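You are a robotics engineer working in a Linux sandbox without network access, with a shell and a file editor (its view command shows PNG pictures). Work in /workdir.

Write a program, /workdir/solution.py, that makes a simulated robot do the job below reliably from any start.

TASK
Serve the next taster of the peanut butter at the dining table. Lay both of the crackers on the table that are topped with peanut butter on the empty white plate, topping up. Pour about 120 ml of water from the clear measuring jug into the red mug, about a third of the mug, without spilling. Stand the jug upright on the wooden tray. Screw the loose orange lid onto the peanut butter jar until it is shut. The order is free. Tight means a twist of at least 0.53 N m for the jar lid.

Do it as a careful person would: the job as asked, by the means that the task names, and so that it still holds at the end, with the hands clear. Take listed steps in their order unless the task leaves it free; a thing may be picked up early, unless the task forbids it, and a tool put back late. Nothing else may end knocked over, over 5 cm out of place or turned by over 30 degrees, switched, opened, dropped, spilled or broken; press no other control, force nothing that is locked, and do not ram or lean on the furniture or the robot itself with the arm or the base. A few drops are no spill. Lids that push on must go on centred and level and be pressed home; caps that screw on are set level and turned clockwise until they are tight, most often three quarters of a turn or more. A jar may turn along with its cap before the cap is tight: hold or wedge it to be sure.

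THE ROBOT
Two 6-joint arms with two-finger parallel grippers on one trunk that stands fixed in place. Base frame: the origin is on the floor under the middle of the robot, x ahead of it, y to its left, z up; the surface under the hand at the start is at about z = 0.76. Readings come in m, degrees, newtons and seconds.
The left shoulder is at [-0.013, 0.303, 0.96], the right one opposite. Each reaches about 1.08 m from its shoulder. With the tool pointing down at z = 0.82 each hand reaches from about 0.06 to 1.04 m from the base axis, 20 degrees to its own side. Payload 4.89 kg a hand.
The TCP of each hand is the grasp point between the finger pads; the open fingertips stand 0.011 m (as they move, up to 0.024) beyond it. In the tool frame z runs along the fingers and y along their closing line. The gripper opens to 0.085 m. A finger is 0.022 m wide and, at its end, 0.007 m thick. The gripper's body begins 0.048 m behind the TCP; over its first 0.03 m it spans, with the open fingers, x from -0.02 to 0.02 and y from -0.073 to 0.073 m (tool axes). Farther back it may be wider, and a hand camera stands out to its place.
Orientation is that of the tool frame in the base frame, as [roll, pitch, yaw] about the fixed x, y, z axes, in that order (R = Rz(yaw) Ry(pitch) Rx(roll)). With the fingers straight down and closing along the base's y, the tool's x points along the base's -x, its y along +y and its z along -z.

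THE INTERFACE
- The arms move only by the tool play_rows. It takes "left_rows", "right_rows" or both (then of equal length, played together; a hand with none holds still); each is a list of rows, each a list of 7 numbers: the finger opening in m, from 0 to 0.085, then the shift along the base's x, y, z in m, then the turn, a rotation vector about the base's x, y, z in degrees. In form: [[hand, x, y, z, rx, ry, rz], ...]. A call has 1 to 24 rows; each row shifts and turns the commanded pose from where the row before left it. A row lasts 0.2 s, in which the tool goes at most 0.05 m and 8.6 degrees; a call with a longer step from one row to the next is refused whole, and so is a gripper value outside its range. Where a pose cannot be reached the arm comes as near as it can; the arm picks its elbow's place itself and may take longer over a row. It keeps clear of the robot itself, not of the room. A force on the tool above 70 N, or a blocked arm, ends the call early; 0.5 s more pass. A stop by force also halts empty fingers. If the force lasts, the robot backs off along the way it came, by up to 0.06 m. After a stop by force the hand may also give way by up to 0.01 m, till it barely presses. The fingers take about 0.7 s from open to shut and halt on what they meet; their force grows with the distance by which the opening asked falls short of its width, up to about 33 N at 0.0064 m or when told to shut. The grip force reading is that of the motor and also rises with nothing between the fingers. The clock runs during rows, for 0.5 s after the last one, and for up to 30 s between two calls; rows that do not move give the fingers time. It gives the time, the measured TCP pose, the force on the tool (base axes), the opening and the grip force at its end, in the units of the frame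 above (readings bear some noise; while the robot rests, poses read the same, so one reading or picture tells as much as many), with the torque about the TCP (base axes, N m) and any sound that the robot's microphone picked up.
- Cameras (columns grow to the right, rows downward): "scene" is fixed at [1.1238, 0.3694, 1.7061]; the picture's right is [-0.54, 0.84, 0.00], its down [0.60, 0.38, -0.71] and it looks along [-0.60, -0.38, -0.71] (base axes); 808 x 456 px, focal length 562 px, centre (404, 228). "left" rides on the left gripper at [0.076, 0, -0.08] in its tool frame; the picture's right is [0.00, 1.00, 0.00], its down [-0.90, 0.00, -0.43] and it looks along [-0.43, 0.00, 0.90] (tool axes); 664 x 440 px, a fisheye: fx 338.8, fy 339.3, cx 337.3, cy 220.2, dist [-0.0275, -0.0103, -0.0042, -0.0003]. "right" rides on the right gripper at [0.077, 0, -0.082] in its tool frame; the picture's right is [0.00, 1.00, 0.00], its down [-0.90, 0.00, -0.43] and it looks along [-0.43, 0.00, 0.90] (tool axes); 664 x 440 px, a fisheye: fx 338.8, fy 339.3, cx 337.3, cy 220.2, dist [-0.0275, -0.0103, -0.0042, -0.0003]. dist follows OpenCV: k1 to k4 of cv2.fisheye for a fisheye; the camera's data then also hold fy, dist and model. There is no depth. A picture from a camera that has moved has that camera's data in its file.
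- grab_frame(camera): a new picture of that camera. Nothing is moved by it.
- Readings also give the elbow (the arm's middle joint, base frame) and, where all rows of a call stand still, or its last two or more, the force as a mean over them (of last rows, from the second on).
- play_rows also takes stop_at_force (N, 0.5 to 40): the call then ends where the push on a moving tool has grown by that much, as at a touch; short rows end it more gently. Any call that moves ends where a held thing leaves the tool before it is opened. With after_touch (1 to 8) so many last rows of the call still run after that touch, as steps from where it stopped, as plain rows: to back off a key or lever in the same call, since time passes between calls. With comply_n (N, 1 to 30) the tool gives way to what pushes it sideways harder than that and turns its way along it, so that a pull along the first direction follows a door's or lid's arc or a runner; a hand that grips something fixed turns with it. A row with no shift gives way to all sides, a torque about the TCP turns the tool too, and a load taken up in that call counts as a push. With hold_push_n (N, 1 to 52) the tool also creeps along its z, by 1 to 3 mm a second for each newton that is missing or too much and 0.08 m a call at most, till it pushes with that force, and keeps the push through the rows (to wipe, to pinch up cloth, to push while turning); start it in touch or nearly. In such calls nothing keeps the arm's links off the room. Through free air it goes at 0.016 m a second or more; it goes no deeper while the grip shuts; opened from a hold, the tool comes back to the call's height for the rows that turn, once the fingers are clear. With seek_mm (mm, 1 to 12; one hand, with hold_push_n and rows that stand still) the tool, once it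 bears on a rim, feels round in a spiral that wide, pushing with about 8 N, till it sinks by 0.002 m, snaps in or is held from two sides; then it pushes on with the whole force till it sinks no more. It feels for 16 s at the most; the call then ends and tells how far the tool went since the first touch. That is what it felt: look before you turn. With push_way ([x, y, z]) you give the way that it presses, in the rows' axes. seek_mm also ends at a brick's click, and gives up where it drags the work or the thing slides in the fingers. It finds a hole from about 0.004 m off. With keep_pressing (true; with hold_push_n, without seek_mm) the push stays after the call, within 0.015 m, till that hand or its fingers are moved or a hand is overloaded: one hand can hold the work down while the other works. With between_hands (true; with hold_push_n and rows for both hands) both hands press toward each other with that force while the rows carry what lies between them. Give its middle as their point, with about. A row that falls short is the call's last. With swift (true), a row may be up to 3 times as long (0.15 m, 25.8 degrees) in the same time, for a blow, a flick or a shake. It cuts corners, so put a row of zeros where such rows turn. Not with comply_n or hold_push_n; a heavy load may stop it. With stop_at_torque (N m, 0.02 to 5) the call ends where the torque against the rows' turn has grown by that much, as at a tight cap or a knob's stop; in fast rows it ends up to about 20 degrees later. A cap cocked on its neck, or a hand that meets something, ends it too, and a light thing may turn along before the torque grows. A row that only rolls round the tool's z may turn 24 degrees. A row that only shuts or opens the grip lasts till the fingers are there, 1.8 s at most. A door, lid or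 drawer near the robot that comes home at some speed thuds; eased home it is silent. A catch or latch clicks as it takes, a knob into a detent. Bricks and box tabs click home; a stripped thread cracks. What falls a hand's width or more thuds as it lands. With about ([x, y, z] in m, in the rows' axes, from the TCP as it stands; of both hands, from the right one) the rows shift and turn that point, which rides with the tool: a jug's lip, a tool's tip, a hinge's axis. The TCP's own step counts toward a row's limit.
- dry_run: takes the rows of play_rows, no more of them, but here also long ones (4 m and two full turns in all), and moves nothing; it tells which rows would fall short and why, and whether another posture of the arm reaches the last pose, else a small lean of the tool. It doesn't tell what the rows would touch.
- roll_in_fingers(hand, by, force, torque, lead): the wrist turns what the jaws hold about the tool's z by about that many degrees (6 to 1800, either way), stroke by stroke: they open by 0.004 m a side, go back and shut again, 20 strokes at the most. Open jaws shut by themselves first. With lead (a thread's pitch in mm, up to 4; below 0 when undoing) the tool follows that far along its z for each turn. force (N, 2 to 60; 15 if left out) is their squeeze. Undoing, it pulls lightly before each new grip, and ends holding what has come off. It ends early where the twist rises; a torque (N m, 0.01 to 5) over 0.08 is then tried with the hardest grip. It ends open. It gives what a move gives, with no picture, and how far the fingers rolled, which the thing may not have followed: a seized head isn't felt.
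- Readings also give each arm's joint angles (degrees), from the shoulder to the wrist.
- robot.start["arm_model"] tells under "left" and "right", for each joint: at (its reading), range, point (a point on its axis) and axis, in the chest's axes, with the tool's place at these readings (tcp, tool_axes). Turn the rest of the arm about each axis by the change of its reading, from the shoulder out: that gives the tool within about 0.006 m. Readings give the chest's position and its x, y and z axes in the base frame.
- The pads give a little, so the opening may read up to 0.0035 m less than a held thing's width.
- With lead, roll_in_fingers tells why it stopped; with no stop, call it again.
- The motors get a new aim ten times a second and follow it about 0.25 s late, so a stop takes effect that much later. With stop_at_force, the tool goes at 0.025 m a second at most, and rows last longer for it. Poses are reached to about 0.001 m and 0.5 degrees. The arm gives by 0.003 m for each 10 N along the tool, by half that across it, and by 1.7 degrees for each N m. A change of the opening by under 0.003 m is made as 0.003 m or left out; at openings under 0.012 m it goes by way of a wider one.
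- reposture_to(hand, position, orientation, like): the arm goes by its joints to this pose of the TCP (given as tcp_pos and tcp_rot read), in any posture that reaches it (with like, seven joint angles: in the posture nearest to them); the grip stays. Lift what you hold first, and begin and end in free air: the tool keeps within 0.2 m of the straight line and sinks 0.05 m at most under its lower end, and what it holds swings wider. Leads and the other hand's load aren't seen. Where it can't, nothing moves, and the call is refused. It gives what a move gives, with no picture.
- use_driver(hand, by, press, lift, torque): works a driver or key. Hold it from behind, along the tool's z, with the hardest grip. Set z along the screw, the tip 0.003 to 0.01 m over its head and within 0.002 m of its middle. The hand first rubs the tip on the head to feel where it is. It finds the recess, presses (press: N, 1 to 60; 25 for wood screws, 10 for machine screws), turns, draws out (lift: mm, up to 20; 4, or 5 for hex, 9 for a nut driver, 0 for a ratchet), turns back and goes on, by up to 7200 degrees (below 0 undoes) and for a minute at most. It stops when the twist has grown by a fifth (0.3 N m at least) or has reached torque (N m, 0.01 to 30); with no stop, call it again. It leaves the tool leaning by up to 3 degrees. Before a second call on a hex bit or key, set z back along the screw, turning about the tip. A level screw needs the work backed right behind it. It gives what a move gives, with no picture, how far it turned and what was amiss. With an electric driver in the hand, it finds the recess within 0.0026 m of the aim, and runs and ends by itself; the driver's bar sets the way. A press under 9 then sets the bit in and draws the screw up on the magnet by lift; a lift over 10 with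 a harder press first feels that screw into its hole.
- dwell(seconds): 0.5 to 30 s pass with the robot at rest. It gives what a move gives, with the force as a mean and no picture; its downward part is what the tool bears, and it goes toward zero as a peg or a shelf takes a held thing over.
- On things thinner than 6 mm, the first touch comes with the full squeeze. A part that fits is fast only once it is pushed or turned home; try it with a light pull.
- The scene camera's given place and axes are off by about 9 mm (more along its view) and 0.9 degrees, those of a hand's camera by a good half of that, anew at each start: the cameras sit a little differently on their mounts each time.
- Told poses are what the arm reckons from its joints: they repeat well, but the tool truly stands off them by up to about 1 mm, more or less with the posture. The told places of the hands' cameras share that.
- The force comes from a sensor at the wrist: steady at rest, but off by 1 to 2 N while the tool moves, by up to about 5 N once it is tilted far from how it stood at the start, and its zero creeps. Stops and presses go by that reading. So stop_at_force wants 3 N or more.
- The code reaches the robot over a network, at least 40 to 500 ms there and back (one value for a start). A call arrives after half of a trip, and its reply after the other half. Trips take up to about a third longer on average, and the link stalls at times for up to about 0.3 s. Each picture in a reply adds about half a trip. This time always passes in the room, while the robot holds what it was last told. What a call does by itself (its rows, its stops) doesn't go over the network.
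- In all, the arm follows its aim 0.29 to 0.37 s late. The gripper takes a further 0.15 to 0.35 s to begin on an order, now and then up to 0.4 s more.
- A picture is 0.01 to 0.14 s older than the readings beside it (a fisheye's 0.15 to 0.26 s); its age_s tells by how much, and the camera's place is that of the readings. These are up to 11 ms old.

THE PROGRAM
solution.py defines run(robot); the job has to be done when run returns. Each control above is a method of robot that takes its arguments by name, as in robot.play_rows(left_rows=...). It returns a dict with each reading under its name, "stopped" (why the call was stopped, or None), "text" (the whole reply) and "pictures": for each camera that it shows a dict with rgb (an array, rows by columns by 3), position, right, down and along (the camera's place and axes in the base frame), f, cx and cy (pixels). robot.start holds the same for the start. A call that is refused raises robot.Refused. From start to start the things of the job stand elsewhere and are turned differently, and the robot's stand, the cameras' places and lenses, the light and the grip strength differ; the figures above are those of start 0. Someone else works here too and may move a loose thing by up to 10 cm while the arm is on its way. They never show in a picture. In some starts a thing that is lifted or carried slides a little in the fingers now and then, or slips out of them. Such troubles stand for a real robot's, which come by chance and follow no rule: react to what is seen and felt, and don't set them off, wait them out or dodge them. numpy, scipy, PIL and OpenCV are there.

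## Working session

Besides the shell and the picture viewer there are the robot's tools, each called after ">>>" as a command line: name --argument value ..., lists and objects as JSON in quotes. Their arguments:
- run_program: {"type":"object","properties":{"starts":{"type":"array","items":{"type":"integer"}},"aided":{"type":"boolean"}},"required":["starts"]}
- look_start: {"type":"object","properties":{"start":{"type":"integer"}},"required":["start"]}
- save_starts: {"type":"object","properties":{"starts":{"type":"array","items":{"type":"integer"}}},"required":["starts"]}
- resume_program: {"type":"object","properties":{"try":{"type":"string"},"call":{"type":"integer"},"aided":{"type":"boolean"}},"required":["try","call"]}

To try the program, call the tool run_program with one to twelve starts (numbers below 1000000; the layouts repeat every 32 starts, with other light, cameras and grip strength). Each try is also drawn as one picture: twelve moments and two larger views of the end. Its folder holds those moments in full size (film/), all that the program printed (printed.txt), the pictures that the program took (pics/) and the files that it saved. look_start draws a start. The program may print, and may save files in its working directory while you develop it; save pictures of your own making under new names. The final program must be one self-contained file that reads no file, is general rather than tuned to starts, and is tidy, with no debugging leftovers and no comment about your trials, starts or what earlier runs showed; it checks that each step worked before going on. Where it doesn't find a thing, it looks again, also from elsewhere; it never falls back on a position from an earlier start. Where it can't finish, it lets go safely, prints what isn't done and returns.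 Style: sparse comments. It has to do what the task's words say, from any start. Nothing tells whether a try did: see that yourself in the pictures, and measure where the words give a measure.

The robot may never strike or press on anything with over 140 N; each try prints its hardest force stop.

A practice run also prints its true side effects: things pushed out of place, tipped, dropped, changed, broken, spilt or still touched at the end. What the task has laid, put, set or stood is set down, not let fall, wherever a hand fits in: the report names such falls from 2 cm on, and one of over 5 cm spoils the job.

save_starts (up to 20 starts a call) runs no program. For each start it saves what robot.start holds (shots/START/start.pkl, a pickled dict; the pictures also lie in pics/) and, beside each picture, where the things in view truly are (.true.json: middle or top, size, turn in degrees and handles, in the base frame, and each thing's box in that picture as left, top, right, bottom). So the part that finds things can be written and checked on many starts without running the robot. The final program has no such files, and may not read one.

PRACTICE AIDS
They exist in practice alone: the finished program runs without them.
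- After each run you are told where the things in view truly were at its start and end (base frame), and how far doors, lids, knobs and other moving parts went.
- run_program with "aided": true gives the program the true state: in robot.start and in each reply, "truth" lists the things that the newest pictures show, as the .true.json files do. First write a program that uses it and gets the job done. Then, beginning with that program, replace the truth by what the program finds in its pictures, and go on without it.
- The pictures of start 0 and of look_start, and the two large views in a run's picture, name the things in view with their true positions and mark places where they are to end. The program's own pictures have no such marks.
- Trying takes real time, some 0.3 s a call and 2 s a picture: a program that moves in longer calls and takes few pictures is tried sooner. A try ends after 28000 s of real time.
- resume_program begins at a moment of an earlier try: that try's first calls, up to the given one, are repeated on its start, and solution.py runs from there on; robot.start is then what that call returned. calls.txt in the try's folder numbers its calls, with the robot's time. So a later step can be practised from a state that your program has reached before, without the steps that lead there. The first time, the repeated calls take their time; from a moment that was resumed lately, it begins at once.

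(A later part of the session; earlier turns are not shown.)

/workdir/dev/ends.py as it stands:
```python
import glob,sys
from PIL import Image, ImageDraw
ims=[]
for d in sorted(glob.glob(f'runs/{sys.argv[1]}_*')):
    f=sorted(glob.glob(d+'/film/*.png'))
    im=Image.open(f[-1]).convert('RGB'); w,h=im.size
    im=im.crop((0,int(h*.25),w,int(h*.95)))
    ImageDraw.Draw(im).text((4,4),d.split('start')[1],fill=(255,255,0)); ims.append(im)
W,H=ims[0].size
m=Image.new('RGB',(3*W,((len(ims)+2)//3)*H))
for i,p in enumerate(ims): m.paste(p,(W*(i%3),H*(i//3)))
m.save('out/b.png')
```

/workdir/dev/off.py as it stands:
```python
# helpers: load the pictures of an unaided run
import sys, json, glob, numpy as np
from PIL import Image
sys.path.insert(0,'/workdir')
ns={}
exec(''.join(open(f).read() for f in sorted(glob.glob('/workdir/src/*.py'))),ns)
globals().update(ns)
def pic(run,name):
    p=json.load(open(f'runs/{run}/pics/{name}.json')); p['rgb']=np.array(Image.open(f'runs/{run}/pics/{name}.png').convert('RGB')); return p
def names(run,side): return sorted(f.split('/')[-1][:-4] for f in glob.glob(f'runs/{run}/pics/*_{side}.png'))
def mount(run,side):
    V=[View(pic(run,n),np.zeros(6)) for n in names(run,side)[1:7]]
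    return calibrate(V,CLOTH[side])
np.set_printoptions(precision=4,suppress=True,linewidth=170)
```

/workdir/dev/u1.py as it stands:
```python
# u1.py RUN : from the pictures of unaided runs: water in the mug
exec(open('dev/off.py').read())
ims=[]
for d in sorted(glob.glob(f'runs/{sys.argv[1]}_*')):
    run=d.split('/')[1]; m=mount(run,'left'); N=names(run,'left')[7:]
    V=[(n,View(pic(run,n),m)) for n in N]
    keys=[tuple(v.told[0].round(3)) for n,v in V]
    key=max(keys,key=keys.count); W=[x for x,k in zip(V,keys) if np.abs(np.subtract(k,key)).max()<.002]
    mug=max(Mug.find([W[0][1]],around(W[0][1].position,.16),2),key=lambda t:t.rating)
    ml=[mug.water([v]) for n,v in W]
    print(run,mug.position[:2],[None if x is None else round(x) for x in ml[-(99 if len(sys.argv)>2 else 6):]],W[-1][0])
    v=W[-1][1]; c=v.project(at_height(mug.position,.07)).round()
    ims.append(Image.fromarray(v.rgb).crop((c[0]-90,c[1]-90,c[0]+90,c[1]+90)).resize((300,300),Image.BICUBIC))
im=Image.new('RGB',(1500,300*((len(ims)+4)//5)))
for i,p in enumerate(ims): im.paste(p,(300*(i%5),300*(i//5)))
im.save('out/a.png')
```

View /workdir/out/b.png

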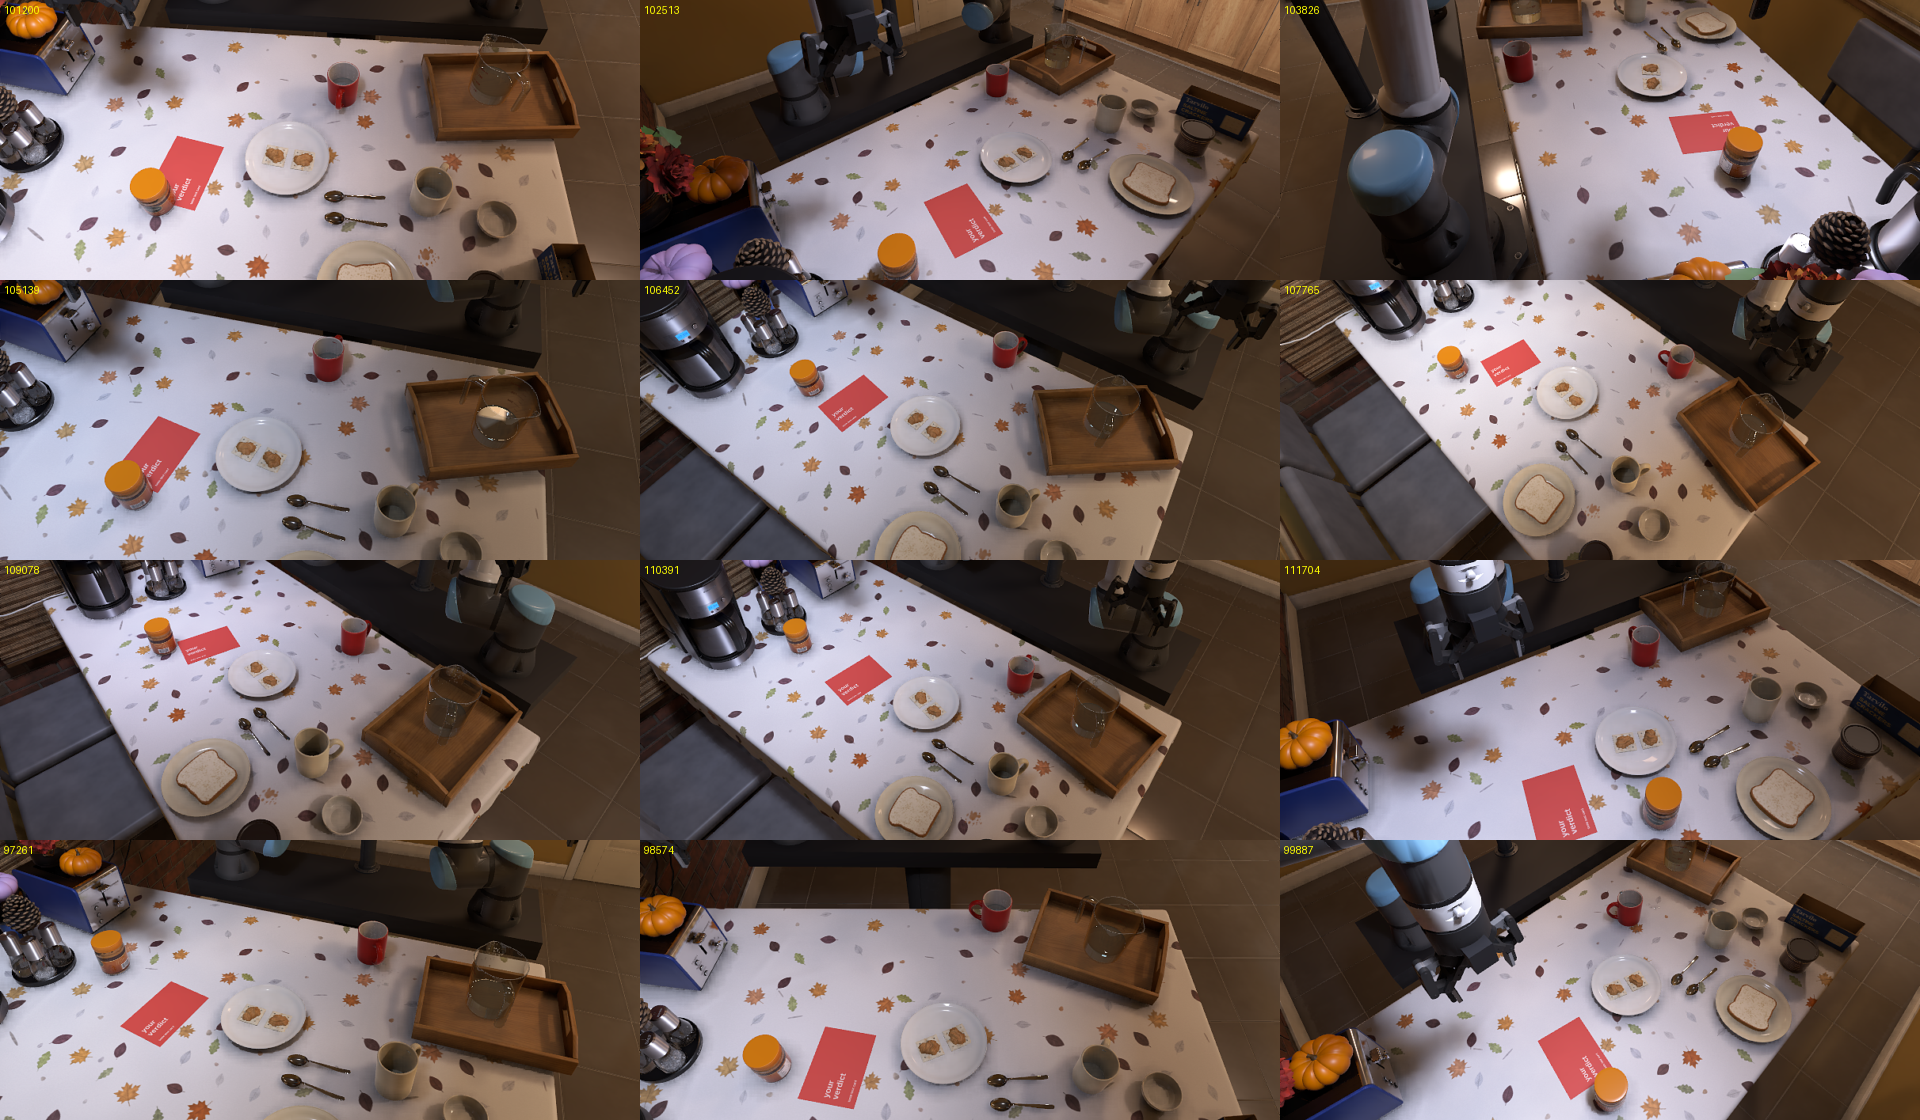

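View /workdir/out/a.png

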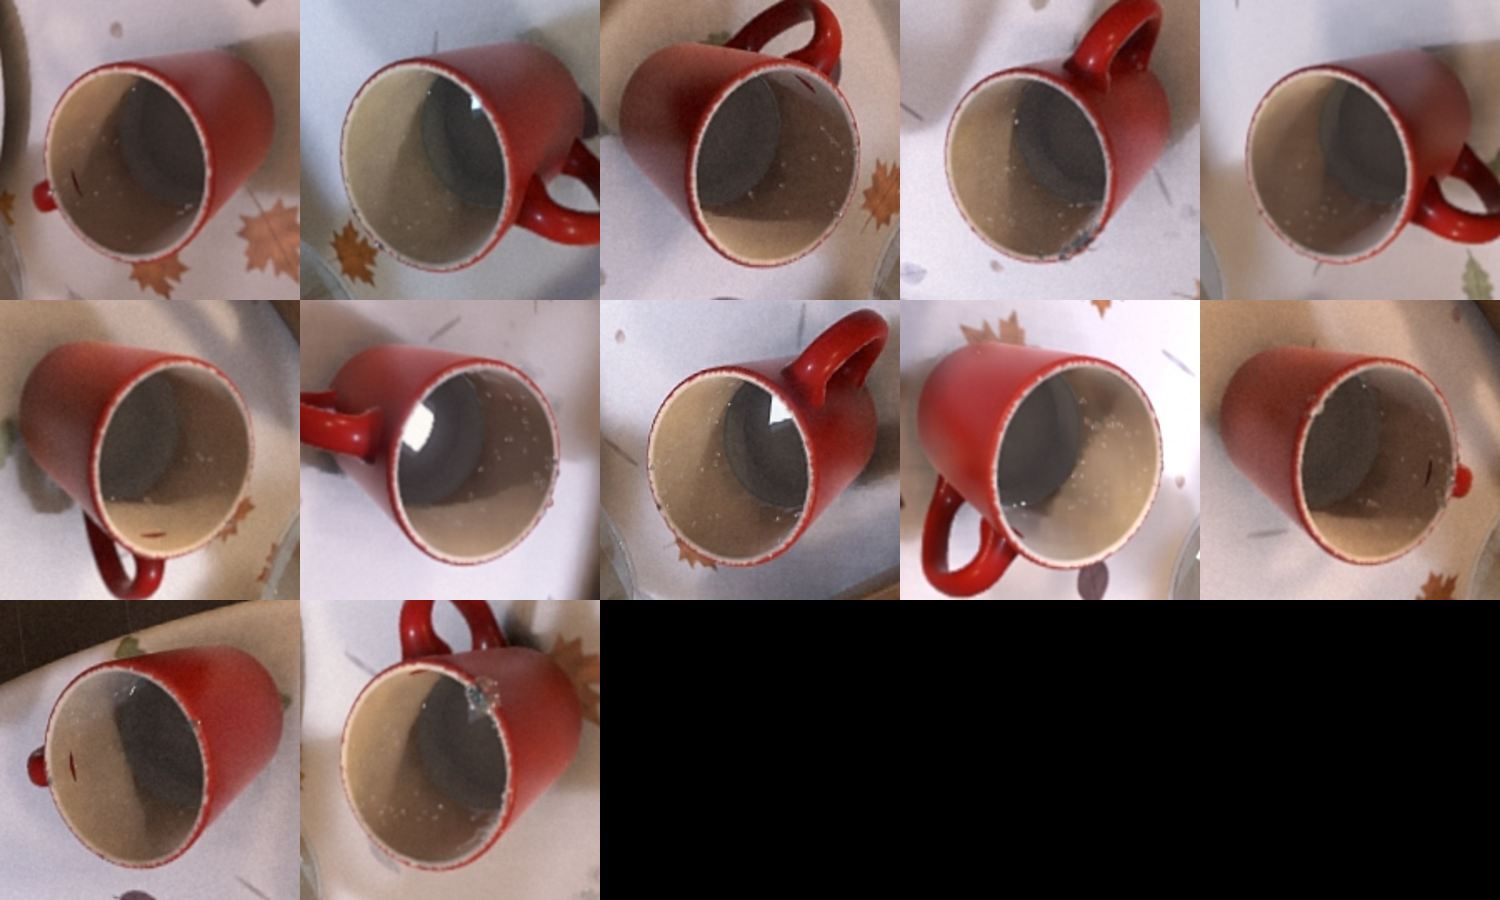

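>>> run_program --starts '[113017,114330,115643,116956,118269,119582,120895,122208,123521,124834]' --aided false

```text
start 113017: the program ran to its end; ended at 802 s after 404 calls; force stops 0; side effects: none; picture: runs/045_start113017/film.png
truly, at the start (base frame, m): topped cracker middle [0.57, -0.374, 0.762], turned 178.0 degrees; snack plate middle [0.67, -0.08, 0.77], turned -180.0 degrees; topped cracker middle [0.539, -0.487, 0.762], turned -89.0 degrees; measuring jug middle [0.447, -0.144, 0.832], turned -165.0 degrees; mug middle [0.411, 0.156, 0.807], turned -93.0 degrees; wooden tray middle [0.42, 0.425, 0.791], turned 31.0 degrees; peanut butter jar middle [0.822, -0.348, 0.808], turned -10.0 degrees; peanut butter dollop middle [0.569, -0.374, 0.769]; peanut butter dollop middle [0.539, -0.486, 0.768]; pine cone middle [0.679, -0.709, 0.943], turned -160.0 degrees; mini pumpkin middle [0.44, -0.728, 0.957], turned -160.0 degrees; pepper shaker cap middle [0.653, -0.682, 0.864], turned -180.0 degrees; frozen button middle [0.493, -0.674, 0.837], slid to -0.0 (shut 0.0, open 0.002); salt shaker cap middle [0.713, -0.682, 0.864], turned -180.0 degrees; jar lid middle [0.649, -0.256, 0.77], turned -180.0 degrees; brew button middle [0.87, -0.662, 1.02], slid to -0.0 (shut 0.0, open 0.002)
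truly, at the end (base frame, m): topped cracker middle [0.732, -0.085, 0.768], turned -115.0 degrees; snack plate middle [0.719, -0.119, 0.77], turned 172.0 degrees; topped cracker middle [0.706, -0.143, 0.768], turned -24.0 degrees; measuring jug middle [0.426, 0.428, 0.841], turned -137.0 degrees; mug middle [0.411, 0.156, 0.807], turned -92.0 degrees; wooden tray middle [0.42, 0.425, 0.791], turned 31.0 degrees; peanut butter jar middle [0.823, -0.347, 0.808], turned -21.0 degrees; pine cone middle [0.679, -0.709, 0.943], turned -160.0 degrees; jar lid middle [0.823, -0.348, 0.85], turned -123.0 degrees; pepper shaker cap middle [0.653, -0.682, 0.864], turned -180.0 degrees; salt shaker cap middle [0.713, -0.682, 0.864], turned -180.0 degrees; mini pumpkin middle [0.44, -0.728, 0.957], turned -160.0 degrees
truly, parts that move: frozen button slides from 0 (shut) to 2 (open) mm: -0 at the start, -0 to -0 on the way, -0 at the end; brew button slides from 0 (shut) to 2 (open) mm: -0 at the start, -0 to -0 on the way, -0 at the end; reheat button slides from 0 (shut) to 2 (open) mm: -0 at the start, -0 to -0 on the way, -0 at the end; stop button slides from 0 (shut) to 2 (open) mm: -0 at the start, -0 to -0 on the way, -0 at the end; browning dial turns from 0 (shut) to 250 (open) degrees: 100 at the start, 100 to 100 on the way, 100 at the end; cancel button slides from 0 (shut) to 2 (open) mm: -0 at the start, -0 to -0 on the way, -0 at the end
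Trouble: the cracker slipped out of the right hand

start 114330: the program ran to its end; ended at 674 s after 387 calls; force stops 0; side effects: none; picture: runs/045_start114330/film.png
truly, at the start (base frame, m): topped cracker middle [0.705, -0.443, 0.762], turned -19.0 degrees; snack plate middle [0.62, -0.08, 0.77], turned 180.0 degrees; topped cracker middle [0.471, -0.231, 0.762], turned 104.0 degrees; measuring jug middle [0.296, -0.183, 0.832], turned 30.0 degrees; mug middle [0.307, 0.037, 0.807], turned -14.0 degrees; wooden tray middle [0.409, 0.324, 0.791], turned 176.0 degrees; peanut butter jar middle [0.533, -0.427, 0.808], turned -54.0 degrees; mini pumpkin middle [0.39, -0.728, 0.957], turned -160.0 degrees; frozen button middle [0.443, -0.674, 0.837], slid to -0.0 (shut 0.0, open 0.002); pine cone middle [0.629, -0.709, 0.943], turned -160.0 degrees; reheat button middle [0.443, -0.674, 0.813], slid to -0.0 (shut 0.0, open 0.002); browning dial middle [0.37, -0.657, 0.809], turned to 100.0 degrees (shut 0.0, open 250.0); pepper shaker cap middle [0.603, -0.682, 0.864], turned 180.0 degrees; silk flower bunch middle [0.374, -0.855, 1.049], turned 180.0 degrees; cancel button middle [0.443, -0.674, 0.789], slid to -0.0 (shut 0.0, open 0.002); toaster lever middle [0.392, -0.778, 0.865], slid to -0.0 (shut 0.0, open 0.06)
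truly, at the end (base frame, m): topped cracker middle [0.629, -0.113, 0.768], turned -74.0 degrees; snack plate middle [0.62, -0.08, 0.77], turned 180.0 degrees; topped cracker middle [0.608, -0.045, 0.768], turned -167.0 degrees; measuring jug middle [0.404, 0.32, 0.841], turned 14.0 degrees; mug middle [0.307, 0.037, 0.807], turned -14.0 degrees; wooden tray middle [0.409, 0.324, 0.791], turned 176.0 degrees; peanut butter jar middle [0.531, -0.429, 0.808], turned -54.0 degrees; jar lid middle [0.531, -0.429, 0.85], turned -145.0 degrees; brew button middle [0.82, -0.662, 1.02], slid to -0.0 (shut 0.0, open 0.002); pine cone middle [0.629, -0.709, 0.943], turned -160.0 degrees; pepper shaker cap middle [0.603, -0.682, 0.864], turned 180.0 degrees; salt shaker cap middle [0.663, -0.682, 0.864], turned 180.0 degrees; coffee maker lid middle [0.842, -0.797, 1.103], turned to -0.0 degrees (shut 0.0, open 100.0)
truly, parts that move: frozen button slides from 0 (shut) to 2 (open) mm: -0 at the start, -0 to -0 on the way, -0 at the end; reheat button slides from 0 (shut) to 2 (open) mm: -0 at the start, -0 to -0 on the way, -0 at the end; browning dial turns from 0 (shut) to 250 (open) degrees: 100 at the start, 100 to 100 on the way, 100 at the end; cancel button slides from 0 (shut) to 2 (open) mm: -0 at the start, -0 to -0 on the way, -0 at the end; toaster lever slides from 0 (shut) to 60 (open) mm: -0 at the start, -0 to -0 on the way, -0 at the end; brew button slides from 0 (shut) to 2 (open) mm: -0 at the start, -0 to -0 on the way, -0 at the end; stop button slides from 0 (shut) to 2 (open) mm: -0 at the start, -0 to -0 on the way, -0 at the end; coffee maker lid turns from 0 (shut) to 100 (open) degrees: -0 at the start, -0 to -0 on the way, -0 at the end
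Trouble: the cracker slipped out of the right hand

start 115643: the program ran to its end; ended at 901 s after 448 calls; force stops 0; side effects: none; picture: runs/045_start115643/film.png
truly, at the start (base frame, m): topped cracker middle [0.609, -0.558, 0.762], turned 179.0 degrees; snack plate middle [0.67, -0.08, 0.77], turned -180.0 degrees; topped cracker middle [0.544, -0.269, 0.762], turned 168.0 degrees; measuring jug middle [0.438, -0.169, 0.832], turned 91.0 degrees; mug middle [0.367, 0.094, 0.807], turned -70.0 degrees; wooden tray middle [0.488, 0.39, 0.791], turned -90.0 degrees; peanut butter jar middle [0.557, -0.48, 0.808], turned -91.0 degrees; mini pumpkin middle [0.44, -0.728, 0.957], turned -160.0 degrees; frozen button middle [0.493, -0.674, 0.837], slid to -0.0 (shut 0.0, open 0.002); peanut butter dollop middle [0.544, -0.27, 0.768]; browning dial middle [0.421, -0.656, 0.809], turned to 100.0 degrees (shut 0.0, open 250.0); reheat button middle [0.493, -0.674, 0.813], slid to -0.0 (shut 0.0, open 0.002); peanut butter dollop middle [0.608, -0.558, 0.769]; pine cone middle [0.679, -0.709, 0.943], turned -160.0 degrees; pepper shaker cap middle [0.653, -0.682, 0.864], turned -180.0 degrees; cancel button middle [0.493, -0.674, 0.789], slid to -0.0 (shut 0.0, open 0.002)
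truly, at the end (base frame, m): topped cracker middle [0.663, -0.115, 0.768], turned 168.0 degrees; snack plate middle [0.67, -0.08, 0.77], turned -180.0 degrees; topped cracker middle [0.675, -0.047, 0.768], turned 172.0 degrees; measuring jug middle [0.483, 0.386, 0.841], turned 14.0 degrees; mug middle [0.367, 0.094, 0.807], turned -70.0 degrees; wooden tray middle [0.488, 0.39, 0.791], turned -90.0 degrees; peanut butter jar middle [0.556, -0.481, 0.808], turned -97.0 degrees; jar lid middle [0.556, -0.481, 0.85], turned 175.0 degrees; brew button middle [0.87, -0.662, 1.02], slid to -0.0 (shut 0.0, open 0.002); pine cone middle [0.679, -0.709, 0.943], turned -160.0 degrees; pepper shaker cap middle [0.653, -0.682, 0.864], turned -180.0 degrees; salt shaker cap middle [0.713, -0.682, 0.864], turned -180.0 degrees; mini pumpkin middle [0.44, -0.728, 0.957], turned -160.0 degrees
truly, parts that move: frozen button slides from 0 (shut) to 2 (open) mm: -0 at the start, -0 to -0 on the way, -0 at the end; browning dial turns from 0 (shut) to 250 (open) degrees: 100 at the start, 100 to 100 on the way, 100 at the end; reheat button slides from 0 (shut) to 2 (open) mm: -0 at the start, -0 to -0 on the way, -0 at the end; cancel button slides from 0 (shut) to 2 (open) mm: -0 at the start, -0 to -0 on the way, -0 at the end; brew button slides from 0 (shut) to 2 (open) mm: -0 at the start, -0 to -0 on the way, -0 at the end; stop button slides from 0 (shut) to 2 (open) mm: -0 at the start, -0 to -0 on the way, -0 at the end
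Trouble: the cracker slipped out of the right hand
Trouble: the cracker slipped out of the right hand
Trouble: the cracker slipped out of the right hand

start 116956: the program ran to its end; ended at 732 s after 397 calls; force stops 0; side effects: none; picture: runs/045_start116956/film.png
truly, at the start (base frame, m): topped cracker middle [0.556, -0.334, 0.762], turned -168.0 degrees; snack plate middle [0.67, -0.08, 0.77], turned 180.0 degrees; topped cracker middle [0.617, -0.433, 0.762], turned -140.0 degrees; measuring jug middle [0.433, -0.146, 0.832], turned -101.0 degrees; mug middle [0.441, 0.075, 0.807], turned -113.0 degrees; wooden tray middle [0.438, 0.39, 0.791], turned -127.0 degrees; peanut butter jar middle [0.732, -0.425, 0.808], turned 99.0 degrees; peanut butter dollop middle [0.555, -0.334, 0.769]; peanut butter dollop middle [0.618, -0.433, 0.768]; jar lid middle [0.648, -0.256, 0.77], turned 180.0 degrees; pine cone middle [0.679, -0.709, 0.943], turned -160.0 degrees; tasting card middle [0.72, -0.318, 0.76], its own corners [[0.816, -0.272, 0.76], [0.647, -0.24, 0.76], [0.624, -0.364, 0.76], [0.793, -0.396, 0.76]], 100% lying open; pepper shaker cap middle [0.653, -0.682, 0.864], turned 180.0 degrees; mini pumpkin middle [0.44, -0.728, 0.957], turned -160.0 degrees; frozen button middle [0.493, -0.674, 0.837], slid to -0.0 (shut 0.0, open 0.002); salt shaker cap middle [0.713, -0.682, 0.864], turned 180.0 degrees
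truly, at the end (base frame, m): topped cracker middle [0.675, -0.042, 0.768], turned -99.0 degrees; snack plate middle [0.67, -0.08, 0.77], turned 180.0 degrees; topped cracker middle [0.663, -0.128, 0.771], turned 171.0 degrees; measuring jug middle [0.448, 0.395, 0.841], turned -121.0 degrees; mug middle [0.441, 0.075, 0.807], turned -113.0 degrees; wooden tray middle [0.438, 0.39, 0.791], turned -127.0 degrees; peanut butter jar middle [0.732, -0.428, 0.808], turned 82.0 degrees; jar lid middle [0.732, -0.428, 0.85], turned -154.0 degrees; brew button middle [0.87, -0.662, 1.02], slid to -0.0 (shut 0.0, open 0.002); pine cone middle [0.679, -0.709, 0.943], turned -160.0 degrees; pepper shaker cap middle [0.653, -0.682, 0.864], turned 180.0 degrees; salt shaker cap middle [0.713, -0.682, 0.864], turned 180.0 degrees; mini pumpkin middle [0.44, -0.728, 0.957], turned -160.0 degrees
truly, parts that move: frozen button slides from 0 (shut) to 2 (open) mm: -0 at the start, -0 to -0 on the way, -0 at the end; brew button slides from 0 (shut) to 2 (open) mm: -0 at the start, -0 to -0 on the way, -0 at the end; reheat button slides from 0 (shut) to 2 (open) mm: -0 at the start, -0 to -0 on the way, -0 at the end; browning dial turns from 0 (shut) to 250 (open) degrees: 100 at the start, 100 to 100 on the way, 100 at the end; cancel button slides from 0 (shut) to 2 (open) mm: -0 at the start, -0 to -0 on the way, -0 at the end
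Trouble: the cracker slipped out of the right hand

start 118269: the program ran to its end; ended at 664 s after 345 calls; force stops 0; side effects: none; picture: runs/045_start118269/film.png
truly, at the start (base frame, m): topped cracker middle [0.514, -0.326, 0.762], turned 11.0 degrees; snack plate middle [0.62, -0.03, 0.77], turned 180.0 degrees; topped cracker middle [0.559, -0.411, 0.762], turned 77.0 degrees; measuring jug middle [0.325, -0.259, 0.832], turned -77.0 degrees; mug middle [0.438, 0.079, 0.807], turned 131.0 degrees; wooden tray middle [0.391, 0.389, 0.791], turned 18.0 degrees; peanut butter jar middle [0.675, -0.455, 0.808], turned -151.0 degrees; pine cone middle [0.629, -0.659, 0.943], turned -160.0 degrees; pepper shaker cap middle [0.603, -0.632, 0.864], turned 180.0 degrees; mini pumpkin middle [0.39, -0.678, 0.957], turned -160.0 degrees; salt shaker cap middle [0.663, -0.632, 0.864], turned 180.0 degrees; peanut butter dollop middle [0.558, -0.412, 0.768]; frozen button middle [0.443, -0.624, 0.837], slid to -0.0 (shut 0.0, open 0.002); brew button middle [0.82, -0.612, 1.02], slid to -0.0 (shut 0.0, open 0.002); vinegar cruet cap middle [0.605, -0.692, 0.864], turned 180.0 degrees; peanut butter dollop middle [0.515, -0.326, 0.769]
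truly, at the end (base frame, m): topped cracker middle [0.622, -0.012, 0.768], turned -8.0 degrees; snack plate middle [0.62, -0.03, 0.77], turned 180.0 degrees; topped cracker middle [0.615, -0.082, 0.772], turned 84.0 degrees; measuring jug middle [0.393, 0.396, 0.841], turned -122.0 degrees; mug middle [0.438, 0.079, 0.807], turned 131.0 degrees; wooden tray middle [0.391, 0.389, 0.791], turned 18.0 degrees; peanut butter jar middle [0.674, -0.455, 0.808], turned -152.0 degrees; jar lid middle [0.674, -0.455, 0.85], turned -85.0 degrees; pine cone middle [0.629, -0.659, 0.943], turned -160.0 degrees; pepper shaker cap middle [0.603, -0.632, 0.864], turned 180.0 degrees; salt shaker cap middle [0.663, -0.632, 0.864], turned 180.0 degrees; coffee maker lid middle [0.842, -0.747, 1.103], turned to -0.0 degrees (shut 0.0, open 100.0); painted pumpkin middle [0.592, -0.768, 0.983], turned 180.0 degrees; mini pumpkin middle [0.39, -0.678, 0.957], turned -160.0 degrees; vinegar cruet cap middle [0.605, -0.692, 0.864], turned 180.0 degrees; oil cruet cap middle [0.665, -0.692, 0.864], turned 180.0 degrees
truly, parts that move: frozen button slides from 0 (shut) to 2 (open) mm: -0 at the start, -0 to -0 on the way, -0 at the end; brew button slides from 0 (shut) to 2 (open) mm: -0 at the start, -0 to -0 on the way, -0 at the end; stop button slides from 0 (shut) to 2 (open) mm: -0 at the start, -0 to -0 on the way, -0 at the end; coffee maker lid turns from 0 (shut) to 100 (open) degrees: -0 at the start, -0 to -0 on the way, -0 at the end; browning dial turns from 0 (shut) to 250 (open) degrees: 100 at the start, 100 to 100 on the way, 100 at the end; reheat button slides from 0 (shut) to 2 (open) mm: -0 at the start, -0 to -0 on the way, -0 at the end; cancel button slides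 from 0 (shut) to 2 (open) mm: -0 at the start, -0 to -0 on the way, -0 at the end
Trouble: the cracker slipped out of the right hand

start 119582: the program ran to its end; ended at 612 s after 354 calls; force stops 0; side effects: none; picture: runs/045_start119582/film.png
truly, at the start (base frame, m): topped cracker middle [0.584, -0.46, 0.762], turned -74.0 degrees; snack plate middle [0.67, -0.08, 0.77], turned 180.0 degrees; topped cracker middle [0.541, -0.231, 0.762], turned -175.0 degrees; measuring jug middle [0.344, -0.223, 0.832], turned 66.0 degrees; mug middle [0.434, 0.058, 0.807], turned 112.0 degrees; wooden tray middle [0.431, 0.44, 0.791], turned -167.0 degrees; peanut butter jar middle [0.698, -0.392, 0.808], turned 43.0 degrees; pine cone middle [0.679, -0.709, 0.943], turned -160.0 degrees; mini pumpkin middle [0.44, -0.728, 0.957], turned -160.0 degrees; pepper shaker cap middle [0.653, -0.682, 0.864], turned 180.0 degrees; frozen button middle [0.493, -0.674, 0.837], slid to -0.0 (shut 0.0, open 0.002); salt shaker cap middle [0.713, -0.682, 0.864], turned 180.0 degrees; painted pumpkin middle [0.642, -0.818, 0.983], turned 180.0 degrees; vinegar cruet cap middle [0.654, -0.742, 0.864], turned 180.0 degrees; reheat button middle [0.493, -0.674, 0.813], slid to -0.0 (shut 0.0, open 0.002); silk flower bunch middle [0.424, -0.855, 1.049], turned 180.0 degrees
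truly, at the end (base frame, m): topped cracker middle [0.663, -0.114, 0.768], turned -101.0 degrees; snack plate middle [0.67, -0.08, 0.77], turned 180.0 degrees; topped cracker middle [0.676, -0.045, 0.768], turned -102.0 degrees; measuring jug middle [0.468, 0.446, 0.841], turned 13.0 degrees; mug middle [0.434, 0.058, 0.807], turned 112.0 degrees; wooden tray middle [0.431, 0.44, 0.791], turned -167.0 degrees; peanut butter jar middle [0.699, -0.394, 0.808], turned 41.0 degrees; jar lid middle [0.699, -0.394, 0.85], turned -82.0 degrees; pine cone middle [0.679, -0.709, 0.943], turned -160.0 degrees; pepper shaker cap middle [0.653, -0.682, 0.864], turned 180.0 degrees; salt shaker cap middle [0.713, -0.682, 0.864], turned 180.0 degrees; mini pumpkin middle [0.44, -0.728, 0.957], turned -160.0 degrees
truly, parts that move: frozen button slides from 0 (shut) to 2 (open) mm: -0 at the start, -0 to -0 on the way, -0 at the end; reheat button slides from 0 (shut) to 2 (open) mm: -0 at the start, -0 to -0 on the way, -0 at the end; brew button slides from 0 (shut) to 2 (open) mm: -0 at the start, -0 to -0 on the way, -0 at the end; browning dial turns from 0 (shut) to 250 (open) degrees: 100 at the start, 100 to 100 on the way, 100 at the end; cancel button slides from 0 (shut) to 2 (open) mm: -0 at the start, -0 to -0 on the way, -0 at the end

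start 120895: the program ran to its end; ended at 645 s after 365 calls; force stops 0; side effects: none; picture: runs/045_start120895/film.png
truly, at the start (base frame, m): topped cracker middle [0.6, -0.45, 0.762], turned 144.0 degrees; snack plate middle [0.619, -0.042, 0.77], turned -90.0 degrees; topped cracker middle [0.544, -0.219, 0.762], turned 168.0 degrees; measuring jug middle [0.377, -0.183, 0.832], turned 127.0 degrees; mug middle [0.383, 0.161, 0.807], turned -61.0 degrees; wooden tray middle [0.475, 0.441, 0.791], turned -82.0 degrees; peanut butter jar middle [0.919, -0.367, 0.808], turned 99.0 degrees; mini pumpkin middle [0.44, -0.678, 0.957], turned -160.0 degrees; peanut butter dollop middle [0.544, -0.22, 0.768]; peanut butter dollop middle [0.599, -0.449, 0.769]; pine cone middle [0.679, -0.659, 0.943], turned -160.0 degrees; frozen button middle [0.493, -0.624, 0.837], slid to -0.0 (shut 0.0, open 0.002); jar lid middle [0.649, -0.206, 0.77], turned -180.0 degrees; pepper shaker cap middle [0.653, -0.632, 0.864], turned -180.0 degrees; reheat button middle [0.493, -0.624, 0.813], slid to -0.0 (shut 0.0, open 0.002); browning dial middle [0.421, -0.606, 0.809], turned to 100.0 degrees (shut 0.0, open 250.0)
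truly, at the end (base frame, m): topped cracker middle [0.615, -0.074, 0.768], turned -96.0 degrees; snack plate middle [0.619, -0.042, 0.77], turned -90.0 degrees; topped cracker middle [0.62, -0.004, 0.768], turned -93.0 degrees; measuring jug middle [0.467, 0.436, 0.841], turned 16.0 degrees; mug middle [0.383, 0.161, 0.807], turned -61.0 degrees; wooden tray middle [0.475, 0.441, 0.791], turned -82.0 degrees; peanut butter jar middle [0.919, -0.368, 0.808], turned 94.0 degrees; pine cone middle [0.679, -0.659, 0.943], turned -160.0 degrees; brew button middle [0.87, -0.612, 1.02], slid to -0.0 (shut 0.0, open 0.002); pepper shaker cap middle [0.653, -0.632, 0.864], turned -180.0 degrees; mini pumpkin middle [0.44, -0.678, 0.957], turned -160.0 degrees; salt shaker cap middle [0.713, -0.632, 0.864], turned -180.0 degrees; painted pumpkin middle [0.642, -0.768, 0.983], turned 180.0 degrees; vinegar cruet cap middle [0.655, -0.692, 0.864], turned 180.0 degrees; frozen button middle [0.493, -0.624, 0.837], slid to -0.0 (shut 0.0, open 0.002); coffee maker lid middle [0.892, -0.746, 1.103], turned to -0.0 degrees (shut 0.0, open 100.0)
truly, parts that move: frozen button slides from 0 (shut) to 2 (open) mm: -0 at the start, -0 to -0 on the way, -0 at the end; reheat button slides from 0 (shut) to 2 (open) mm: -0 at the start, -0 to -0 on the way, -0 at the end; browning dial turns from 0 (shut) to 250 (open) degrees: 100 at the start, 100 to 100 on the way, 100 at the end; brew button slides from 0 (shut) to 2 (open) mm: -0 at the start, -0 to -0 on the way, -0 at the end; coffee maker lid turns from 0 (shut) to 100 (open) degrees: -0 at the start, -0 to -0 on the way, -0 at the end; stop button slides from 0 (shut) to 2 (open) mm: -0 at the start, -0 to -0 on the way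, -0 at the end; toaster lever slides from 0 (shut) to 60 (open) mm: -0 at the start, -0 to -0 on the way, -0 at the end; cancel button slides from 0 (shut) to 2 (open) mm: -0 at the start, -0 to -0 on the way, -0 at the end

start 122208: the program ran to its end; ended at 771 s after 375 calls; force stops 0; side effects: none; picture: runs/045_start122208/film.png
truly, at the start (base frame, m): topped cracker middle [0.564, -0.432, 0.762], turned -31.0 degrees; snack plate middle [0.62, -0.08, 0.77], turned -180.0 degrees; topped cracker middle [0.503, -0.284, 0.762], turned 75.0 degrees; measuring jug middle [0.404, -0.119, 0.832], turned 58.0 degrees; mug middle [0.263, 0.11, 0.807], turned -115.0 degrees; wooden tray middle [0.335, 0.376, 0.791], turned -95.0 degrees; peanut butter jar middle [0.778, -0.453, 0.808], turned 126.0 degrees; pine cone middle [0.629, -0.709, 0.943], turned -160.0 degrees; mini pumpkin middle [0.39, -0.728, 0.957], turned -160.0 degrees; pepper shaker cap middle [0.603, -0.682, 0.864], turned -180.0 degrees; brew button middle [0.82, -0.662, 1.02], slid to -0.0 (shut 0.0, open 0.002); salt shaker cap middle [0.663, -0.682, 0.864], turned -180.0 degrees; painted pumpkin middle [0.592, -0.818, 0.983], turned 180.0 degrees; frozen button middle [0.443, -0.674, 0.837], slid to -0.0 (shut 0.0, open 0.002); stop button middle [0.847, -0.66, 1.002], slid to -0.0 (shut 0.0, open 0.002); vinegar cruet cap middle [0.605, -0.742, 0.864], turned 180.0 degrees
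truly, at the end (base frame, m): topped cracker middle [0.615, -0.111, 0.768], turned 80.0 degrees; snack plate middle [0.62, -0.08, 0.77], turned -180.0 degrees; topped cracker middle [0.624, -0.045, 0.768], turned 171.0 degrees; measuring jug middle [0.329, 0.371, 0.841], turned 30.0 degrees; mug middle [0.263, 0.11, 0.807], turned -115.0 degrees; wooden tray middle [0.335, 0.376, 0.791], turned -95.0 degrees; peanut butter jar middle [0.779, -0.454, 0.808], turned 120.0 degrees; jar lid middle [0.779, -0.454, 0.85], turned -180.0 degrees; pine cone middle [0.629, -0.709, 0.943], turned -160.0 degrees; pepper shaker cap middle [0.603, -0.682, 0.864], turned -180.0 degrees; salt shaker cap middle [0.663, -0.682, 0.864], turned -180.0 degrees; coffee maker lid middle [0.842, -0.796, 1.103], turned to -0.0 degrees (shut 0.0, open 100.0)
truly, parts that move: brew button slides from 0 (shut) to 2 (open) mm: -0 at the start, -0 to -0 on the way, -0 at the end; frozen button slides from 0 (shut) to 2 (open) mm: -0 at the start, -0 to -0 on the way, -0 at the end; stop button slides from 0 (shut) to 2 (open) mm: -0 at the start, -0 to -0 on the way, -0 at the end; strong button slides from 0 (shut) to 2 (open) mm: -0 at the start, -0 to -0 on the way, -0 at the end; coffee maker lid turns from 0 (shut) to 100 (open) degrees: -0 at the start, -0 to -0 on the way, -0 at the end; reheat button slides from 0 (shut) to 2 (open) mm: -0 at the start, -0 to -0 on the way, -0 at the end; cancel button slides from 0 (shut) to 2 (open) mm: -0 at the start, -0 to -0 on the way, -0 at the end; browning dial turns from 0 (shut) to 250 (open) degrees: 100 at the start, 100 to 100 on the way, 100 at the end

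start 123521: the program ran to its end; ended at 682 s after 381 calls; force stops 0; side effects: none; picture: runs/045_start123521/film.png
truly, at the start (base frame, m): topped cracker middle [0.559, -0.416, 0.762], turned 178.0 degrees; snack plate middle [0.67, -0.13, 0.77], turned -180.0 degrees; topped cracker middle [0.534, -0.294, 0.762], turned 80.0 degrees; measuring jug middle [0.337, -0.333, 0.832], turned -5.0 degrees; mug middle [0.331, 0.076, 0.807], turned -165.0 degrees; wooden tray middle [0.424, 0.364, 0.791], turned -39.0 degrees; peanut butter jar middle [0.835, -0.358, 0.808], turned -112.0 degrees; peanut butter dollop middle [0.558, -0.416, 0.769]; peanut butter dollop middle [0.533, -0.295, 0.768]; jar lid middle [0.649, -0.306, 0.77], turned -180.0 degrees; tasting card middle [0.72, -0.368, 0.76], its own corners [[0.816, -0.321, 0.76], [0.647, -0.29, 0.76], [0.624, -0.414, 0.76], [0.793, -0.445, 0.76]], 100% lying open; pine cone middle [0.679, -0.759, 0.943], turned -160.0 degrees; mini pumpkin middle [0.44, -0.778, 0.957], turned -160.0 degrees; pepper shaker cap middle [0.653, -0.732, 0.864], turned -180.0 degrees; frozen button middle [0.493, -0.724, 0.837], slid to -0.0 (shut 0.0, open 0.002); reheat button middle [0.493, -0.724, 0.813], slid to -0.0 (shut 0.0, open 0.002)
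truly, at the end (base frame, m): topped cracker middle [0.659, -0.157, 0.768], turned -111.0 degrees; snack plate middle [0.67, -0.13, 0.77], turned 180.0 degrees; topped cracker middle [0.682, -0.094, 0.768], turned 159.0 degrees; measuring jug middle [0.427, 0.369, 0.841], turned -119.0 degrees; mug middle [0.331, 0.076, 0.807], turned -165.0 degrees; wooden tray middle [0.424, 0.364, 0.791], turned -39.0 degrees; peanut butter jar middle [0.836, -0.357, 0.808], turned -122.0 degrees; jar lid middle [0.836, -0.358, 0.85], turned 176.0 degrees; brew button middle [0.87, -0.712, 1.02], slid to -0.0 (shut 0.0, open 0.002); pine cone middle [0.679, -0.759, 0.943], turned -160.0 degrees
truly, parts that move: frozen button slides from 0 (shut) to 2 (open) mm: -0 at the start, -0 to -0 on the way, -0 at the end; reheat button slides from 0 (shut) to 2 (open) mm: -0 at the start, -0 to -0 on the way, -0 at the end; brew button slides from 0 (shut) to 2 (open) mm: -0 at the start, -0 to -0 on the way, -0 at the end; stop button slides from 0 (shut) to 2 (open) mm: -0 at the start, -0 to -0 on the way, -0 at the end; browning dial turns from 0 (shut) to 250 (open) degrees: 100 at the start, 100 to 100 on the way, 100 at the end; cancel button slides from 0 (shut) to 2 (open) mm: -0 at the start, -0 to -0 on the way, -0 at the end; toaster lever slides from 0 (shut) to 60 (open) mm: -0 at the start, -0 to -0 on the way, -0 at the end

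start 124834: the program ran to its end; ended at 695 s after 395 calls; force stops 0; side effects: none; picture: runs/045_start124834/film.png
truly, at the start (base frame, m): topped cracker middle [0.506, -0.384, 0.762], turned -168.0 degrees; snack plate middle [0.62, -0.13, 0.77], turned -180.0 degrees; topped cracker middle [0.507, -0.283, 0.762], turned -48.0 degrees; measuring jug middle [0.328, -0.265, 0.832], turned 59.0 degrees; mug middle [0.301, 0.04, 0.807], turned 31.0 degrees; wooden tray middle [0.438, 0.353, 0.791], turned -95.0 degrees; peanut butter jar middle [0.621, -0.447, 0.808], turned -141.0 degrees; peanut butter dollop middle [0.505, -0.384, 0.769]; peanut butter dollop middle [0.507, -0.282, 0.768]; jar lid middle [0.599, -0.306, 0.77], turned -180.0 degrees; mini pumpkin middle [0.39, -0.778, 0.957], turned -160.0 degrees; frozen button middle [0.443, -0.724, 0.837], slid to -0.0 (shut 0.0, open 0.002); tasting card middle [0.67, -0.368, 0.76], its own corners [[0.766, -0.321, 0.76], [0.597, -0.29, 0.76], [0.574, -0.414, 0.76], [0.743, -0.445, 0.76]], 100% lying open; browning dial middle [0.371, -0.706, 0.809], turned to 100.0 degrees (shut 0.0, open 250.0); reheat button middle [0.443, -0.724, 0.813], slid to -0.0 (shut 0.0, open 0.002); pepper shaker cap middle [0.603, -0.732, 0.864], turned -180.0 degrees
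truly, at the end (base frame, m): topped cracker middle [0.603, -0.156, 0.768], turned -120.0 degrees; snack plate middle [0.62, -0.13, 0.77], turned -180.0 degrees; topped cracker middle [0.634, -0.099, 0.768], turned -27.0 degrees; measuring jug middle [0.432, 0.351, 0.841], turned 17.0 degrees; mug middle [0.301, 0.04, 0.807], turned 31.0 degrees; wooden tray middle [0.438, 0.353, 0.791], turned -95.0 degrees; peanut butter jar middle [0.621, -0.449, 0.808], turned -150.0 degrees; jar lid middle [0.621, -0.449, 0.85], turned 176.0 degrees; brew button middle [0.82, -0.712, 1.02], slid to -0.0 (shut 0.0, open 0.002); pine cone middle [0.629, -0.759, 0.943], turned -160.0 degrees; tasting card middle [0.67, -0.368, 0.76], its own corners [[0.766, -0.321, 0.76], [0.597, -0.29, 0.76], [0.574, -0.414, 0.76], [0.743, -0.445, 0.76]], 100% lying open
truly, parts that move: frozen button slides from 0 (shut) to 2 (open) mm: -0 at the start, -0 to -0 on the way, -0 at the end; browning dial turns from 0 (shut) to 250 (open) degrees: 100 at the start, 100 to 100 on the way, 100 at the end; reheat button slides from 0 (shut) to 2 (open) mm: -0 at the start, -0 to -0 on the way, -0 at the end; brew button slides from 0 (shut) to 2 (open) mm: -0 at the start, -0 to -0 on the way, -0 at the end; stop button slides from 0 (shut) to 2 (open) mm: -0 at the start, -0 to -0 on the way, -0 at the end; strong button slides from 0 (shut) to 2 (open) mm: -0 at the start, -0 to -0 on the way, -0 at the end; cancel button slides from 0 (shut) to 2 (open) mm: -0 at the start, -0 to -0 on the way, -0 at the end
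Trouble: the cracker slipped out of the right hand
```

```bash
cd /workdir; python3 dev/u1.py 045; python3 dev/ends.py 045; cat runs/04[345]_*/printed.txt | sort | uniq -c; grep -l cracker runs/04[345]_*/printed.txt | wc -l; ls runs/045_start113017/film; ls runs/045_start113017/pics | grep png | tr '\n' ' '
```

```text
045_start113017 [0.4116 0.1749] [97, 99, 102, 109, 118, 116] 170_left
045_start114330 [0.2903 0.0402] [101, 108, 108, 116, 120, 116] 171_left
045_start115643 [0.361  0.1107] [107, 107, 112, 114, 117, 115] 162_left
045_start116956 [0.4471 0.0898] [100, 107, 114, 114, 120, 115] 169_left
045_start118269 [0.4488 0.065 ] [102, 111, 116, 116, 121, 118] 162_left
045_start119582 [0.4409 0.0422] [112, 114, 117, 118, 121, 118] 169_left
045_start120895 [0.373  0.1765] [99, 105, 107, 114, 118, 116] 164_left
045_start122208 [0.2709 0.1265] [103, 106, 114, 118, 125, 123] 173_left
045_start123521 [0.3479 0.082 ] [113, 114, 116, 116, 122, 119] 169_left
045_start124834 [0.2855 0.031 ] [105, 114, 116, 118, 121, 119] 168_left
     21 Trouble: the cracker slipped out of the right hand
      1 Trouble: the jar slid down in the fingers
      1 Trouble: the jar slid in the fingers
15
00_0s.png
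01_32s.png
02_57s.png
03_102s.png
04_130s.png
05_191s.png
06_239s.png
07_340s.png
08_428s.png
09_598s.png
10_700s.png
11_802s.png
000_left.png 000_right.png 000_scene.png 005_right.png 009_right.png 013_right.png 017_right.png 020_right.png 025_right.png 030_left.png 034_left.png 038_left.png 043_left.png 048_left.png 052_left.png 057_right.png 061_right.png 065_right.png 069_right.png 075_right.png 080_right.png 085_right.png 096_left.png 103_left.png 107_left.png 108_right.png 111_left.png 112_right.png 116_left.png 117_right.png 119_left.png 120_right.png 122_left.png 123_right.png 126_left.png 127_right.png 129_left.png 130_right.png 132_left.png 133_right.png 135_left.png 136_right.png 139_left.png 140_right.png 142_left.png 143_right.png 145_left.png 146_right.png 148_left.png 149_right.png 152_left.png 153_right.png 155_left.png 156_right.png 158_left.png 159_right.png 161_left.png 162_right.png 165_left.png 170_left.png 174_left.png 181_left.png 182_right.png 190_right.png 191_left.png 195_right.png 216_right.png 243_right.png 249_left.png 251_left.png 346_right.png 347_right.png 350_right.png 366_right.png 369_right.png 370_right.png 373_right.png 377_right.png 380_right.png 383_right.png 386_right.png 398_right.png 404_right.png 407_right.png 408_right.png 412_right.png 423_right.png 430_right.png 433_right.png 434_right.png 437_right.png 440_right.png 454_right.png 
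```

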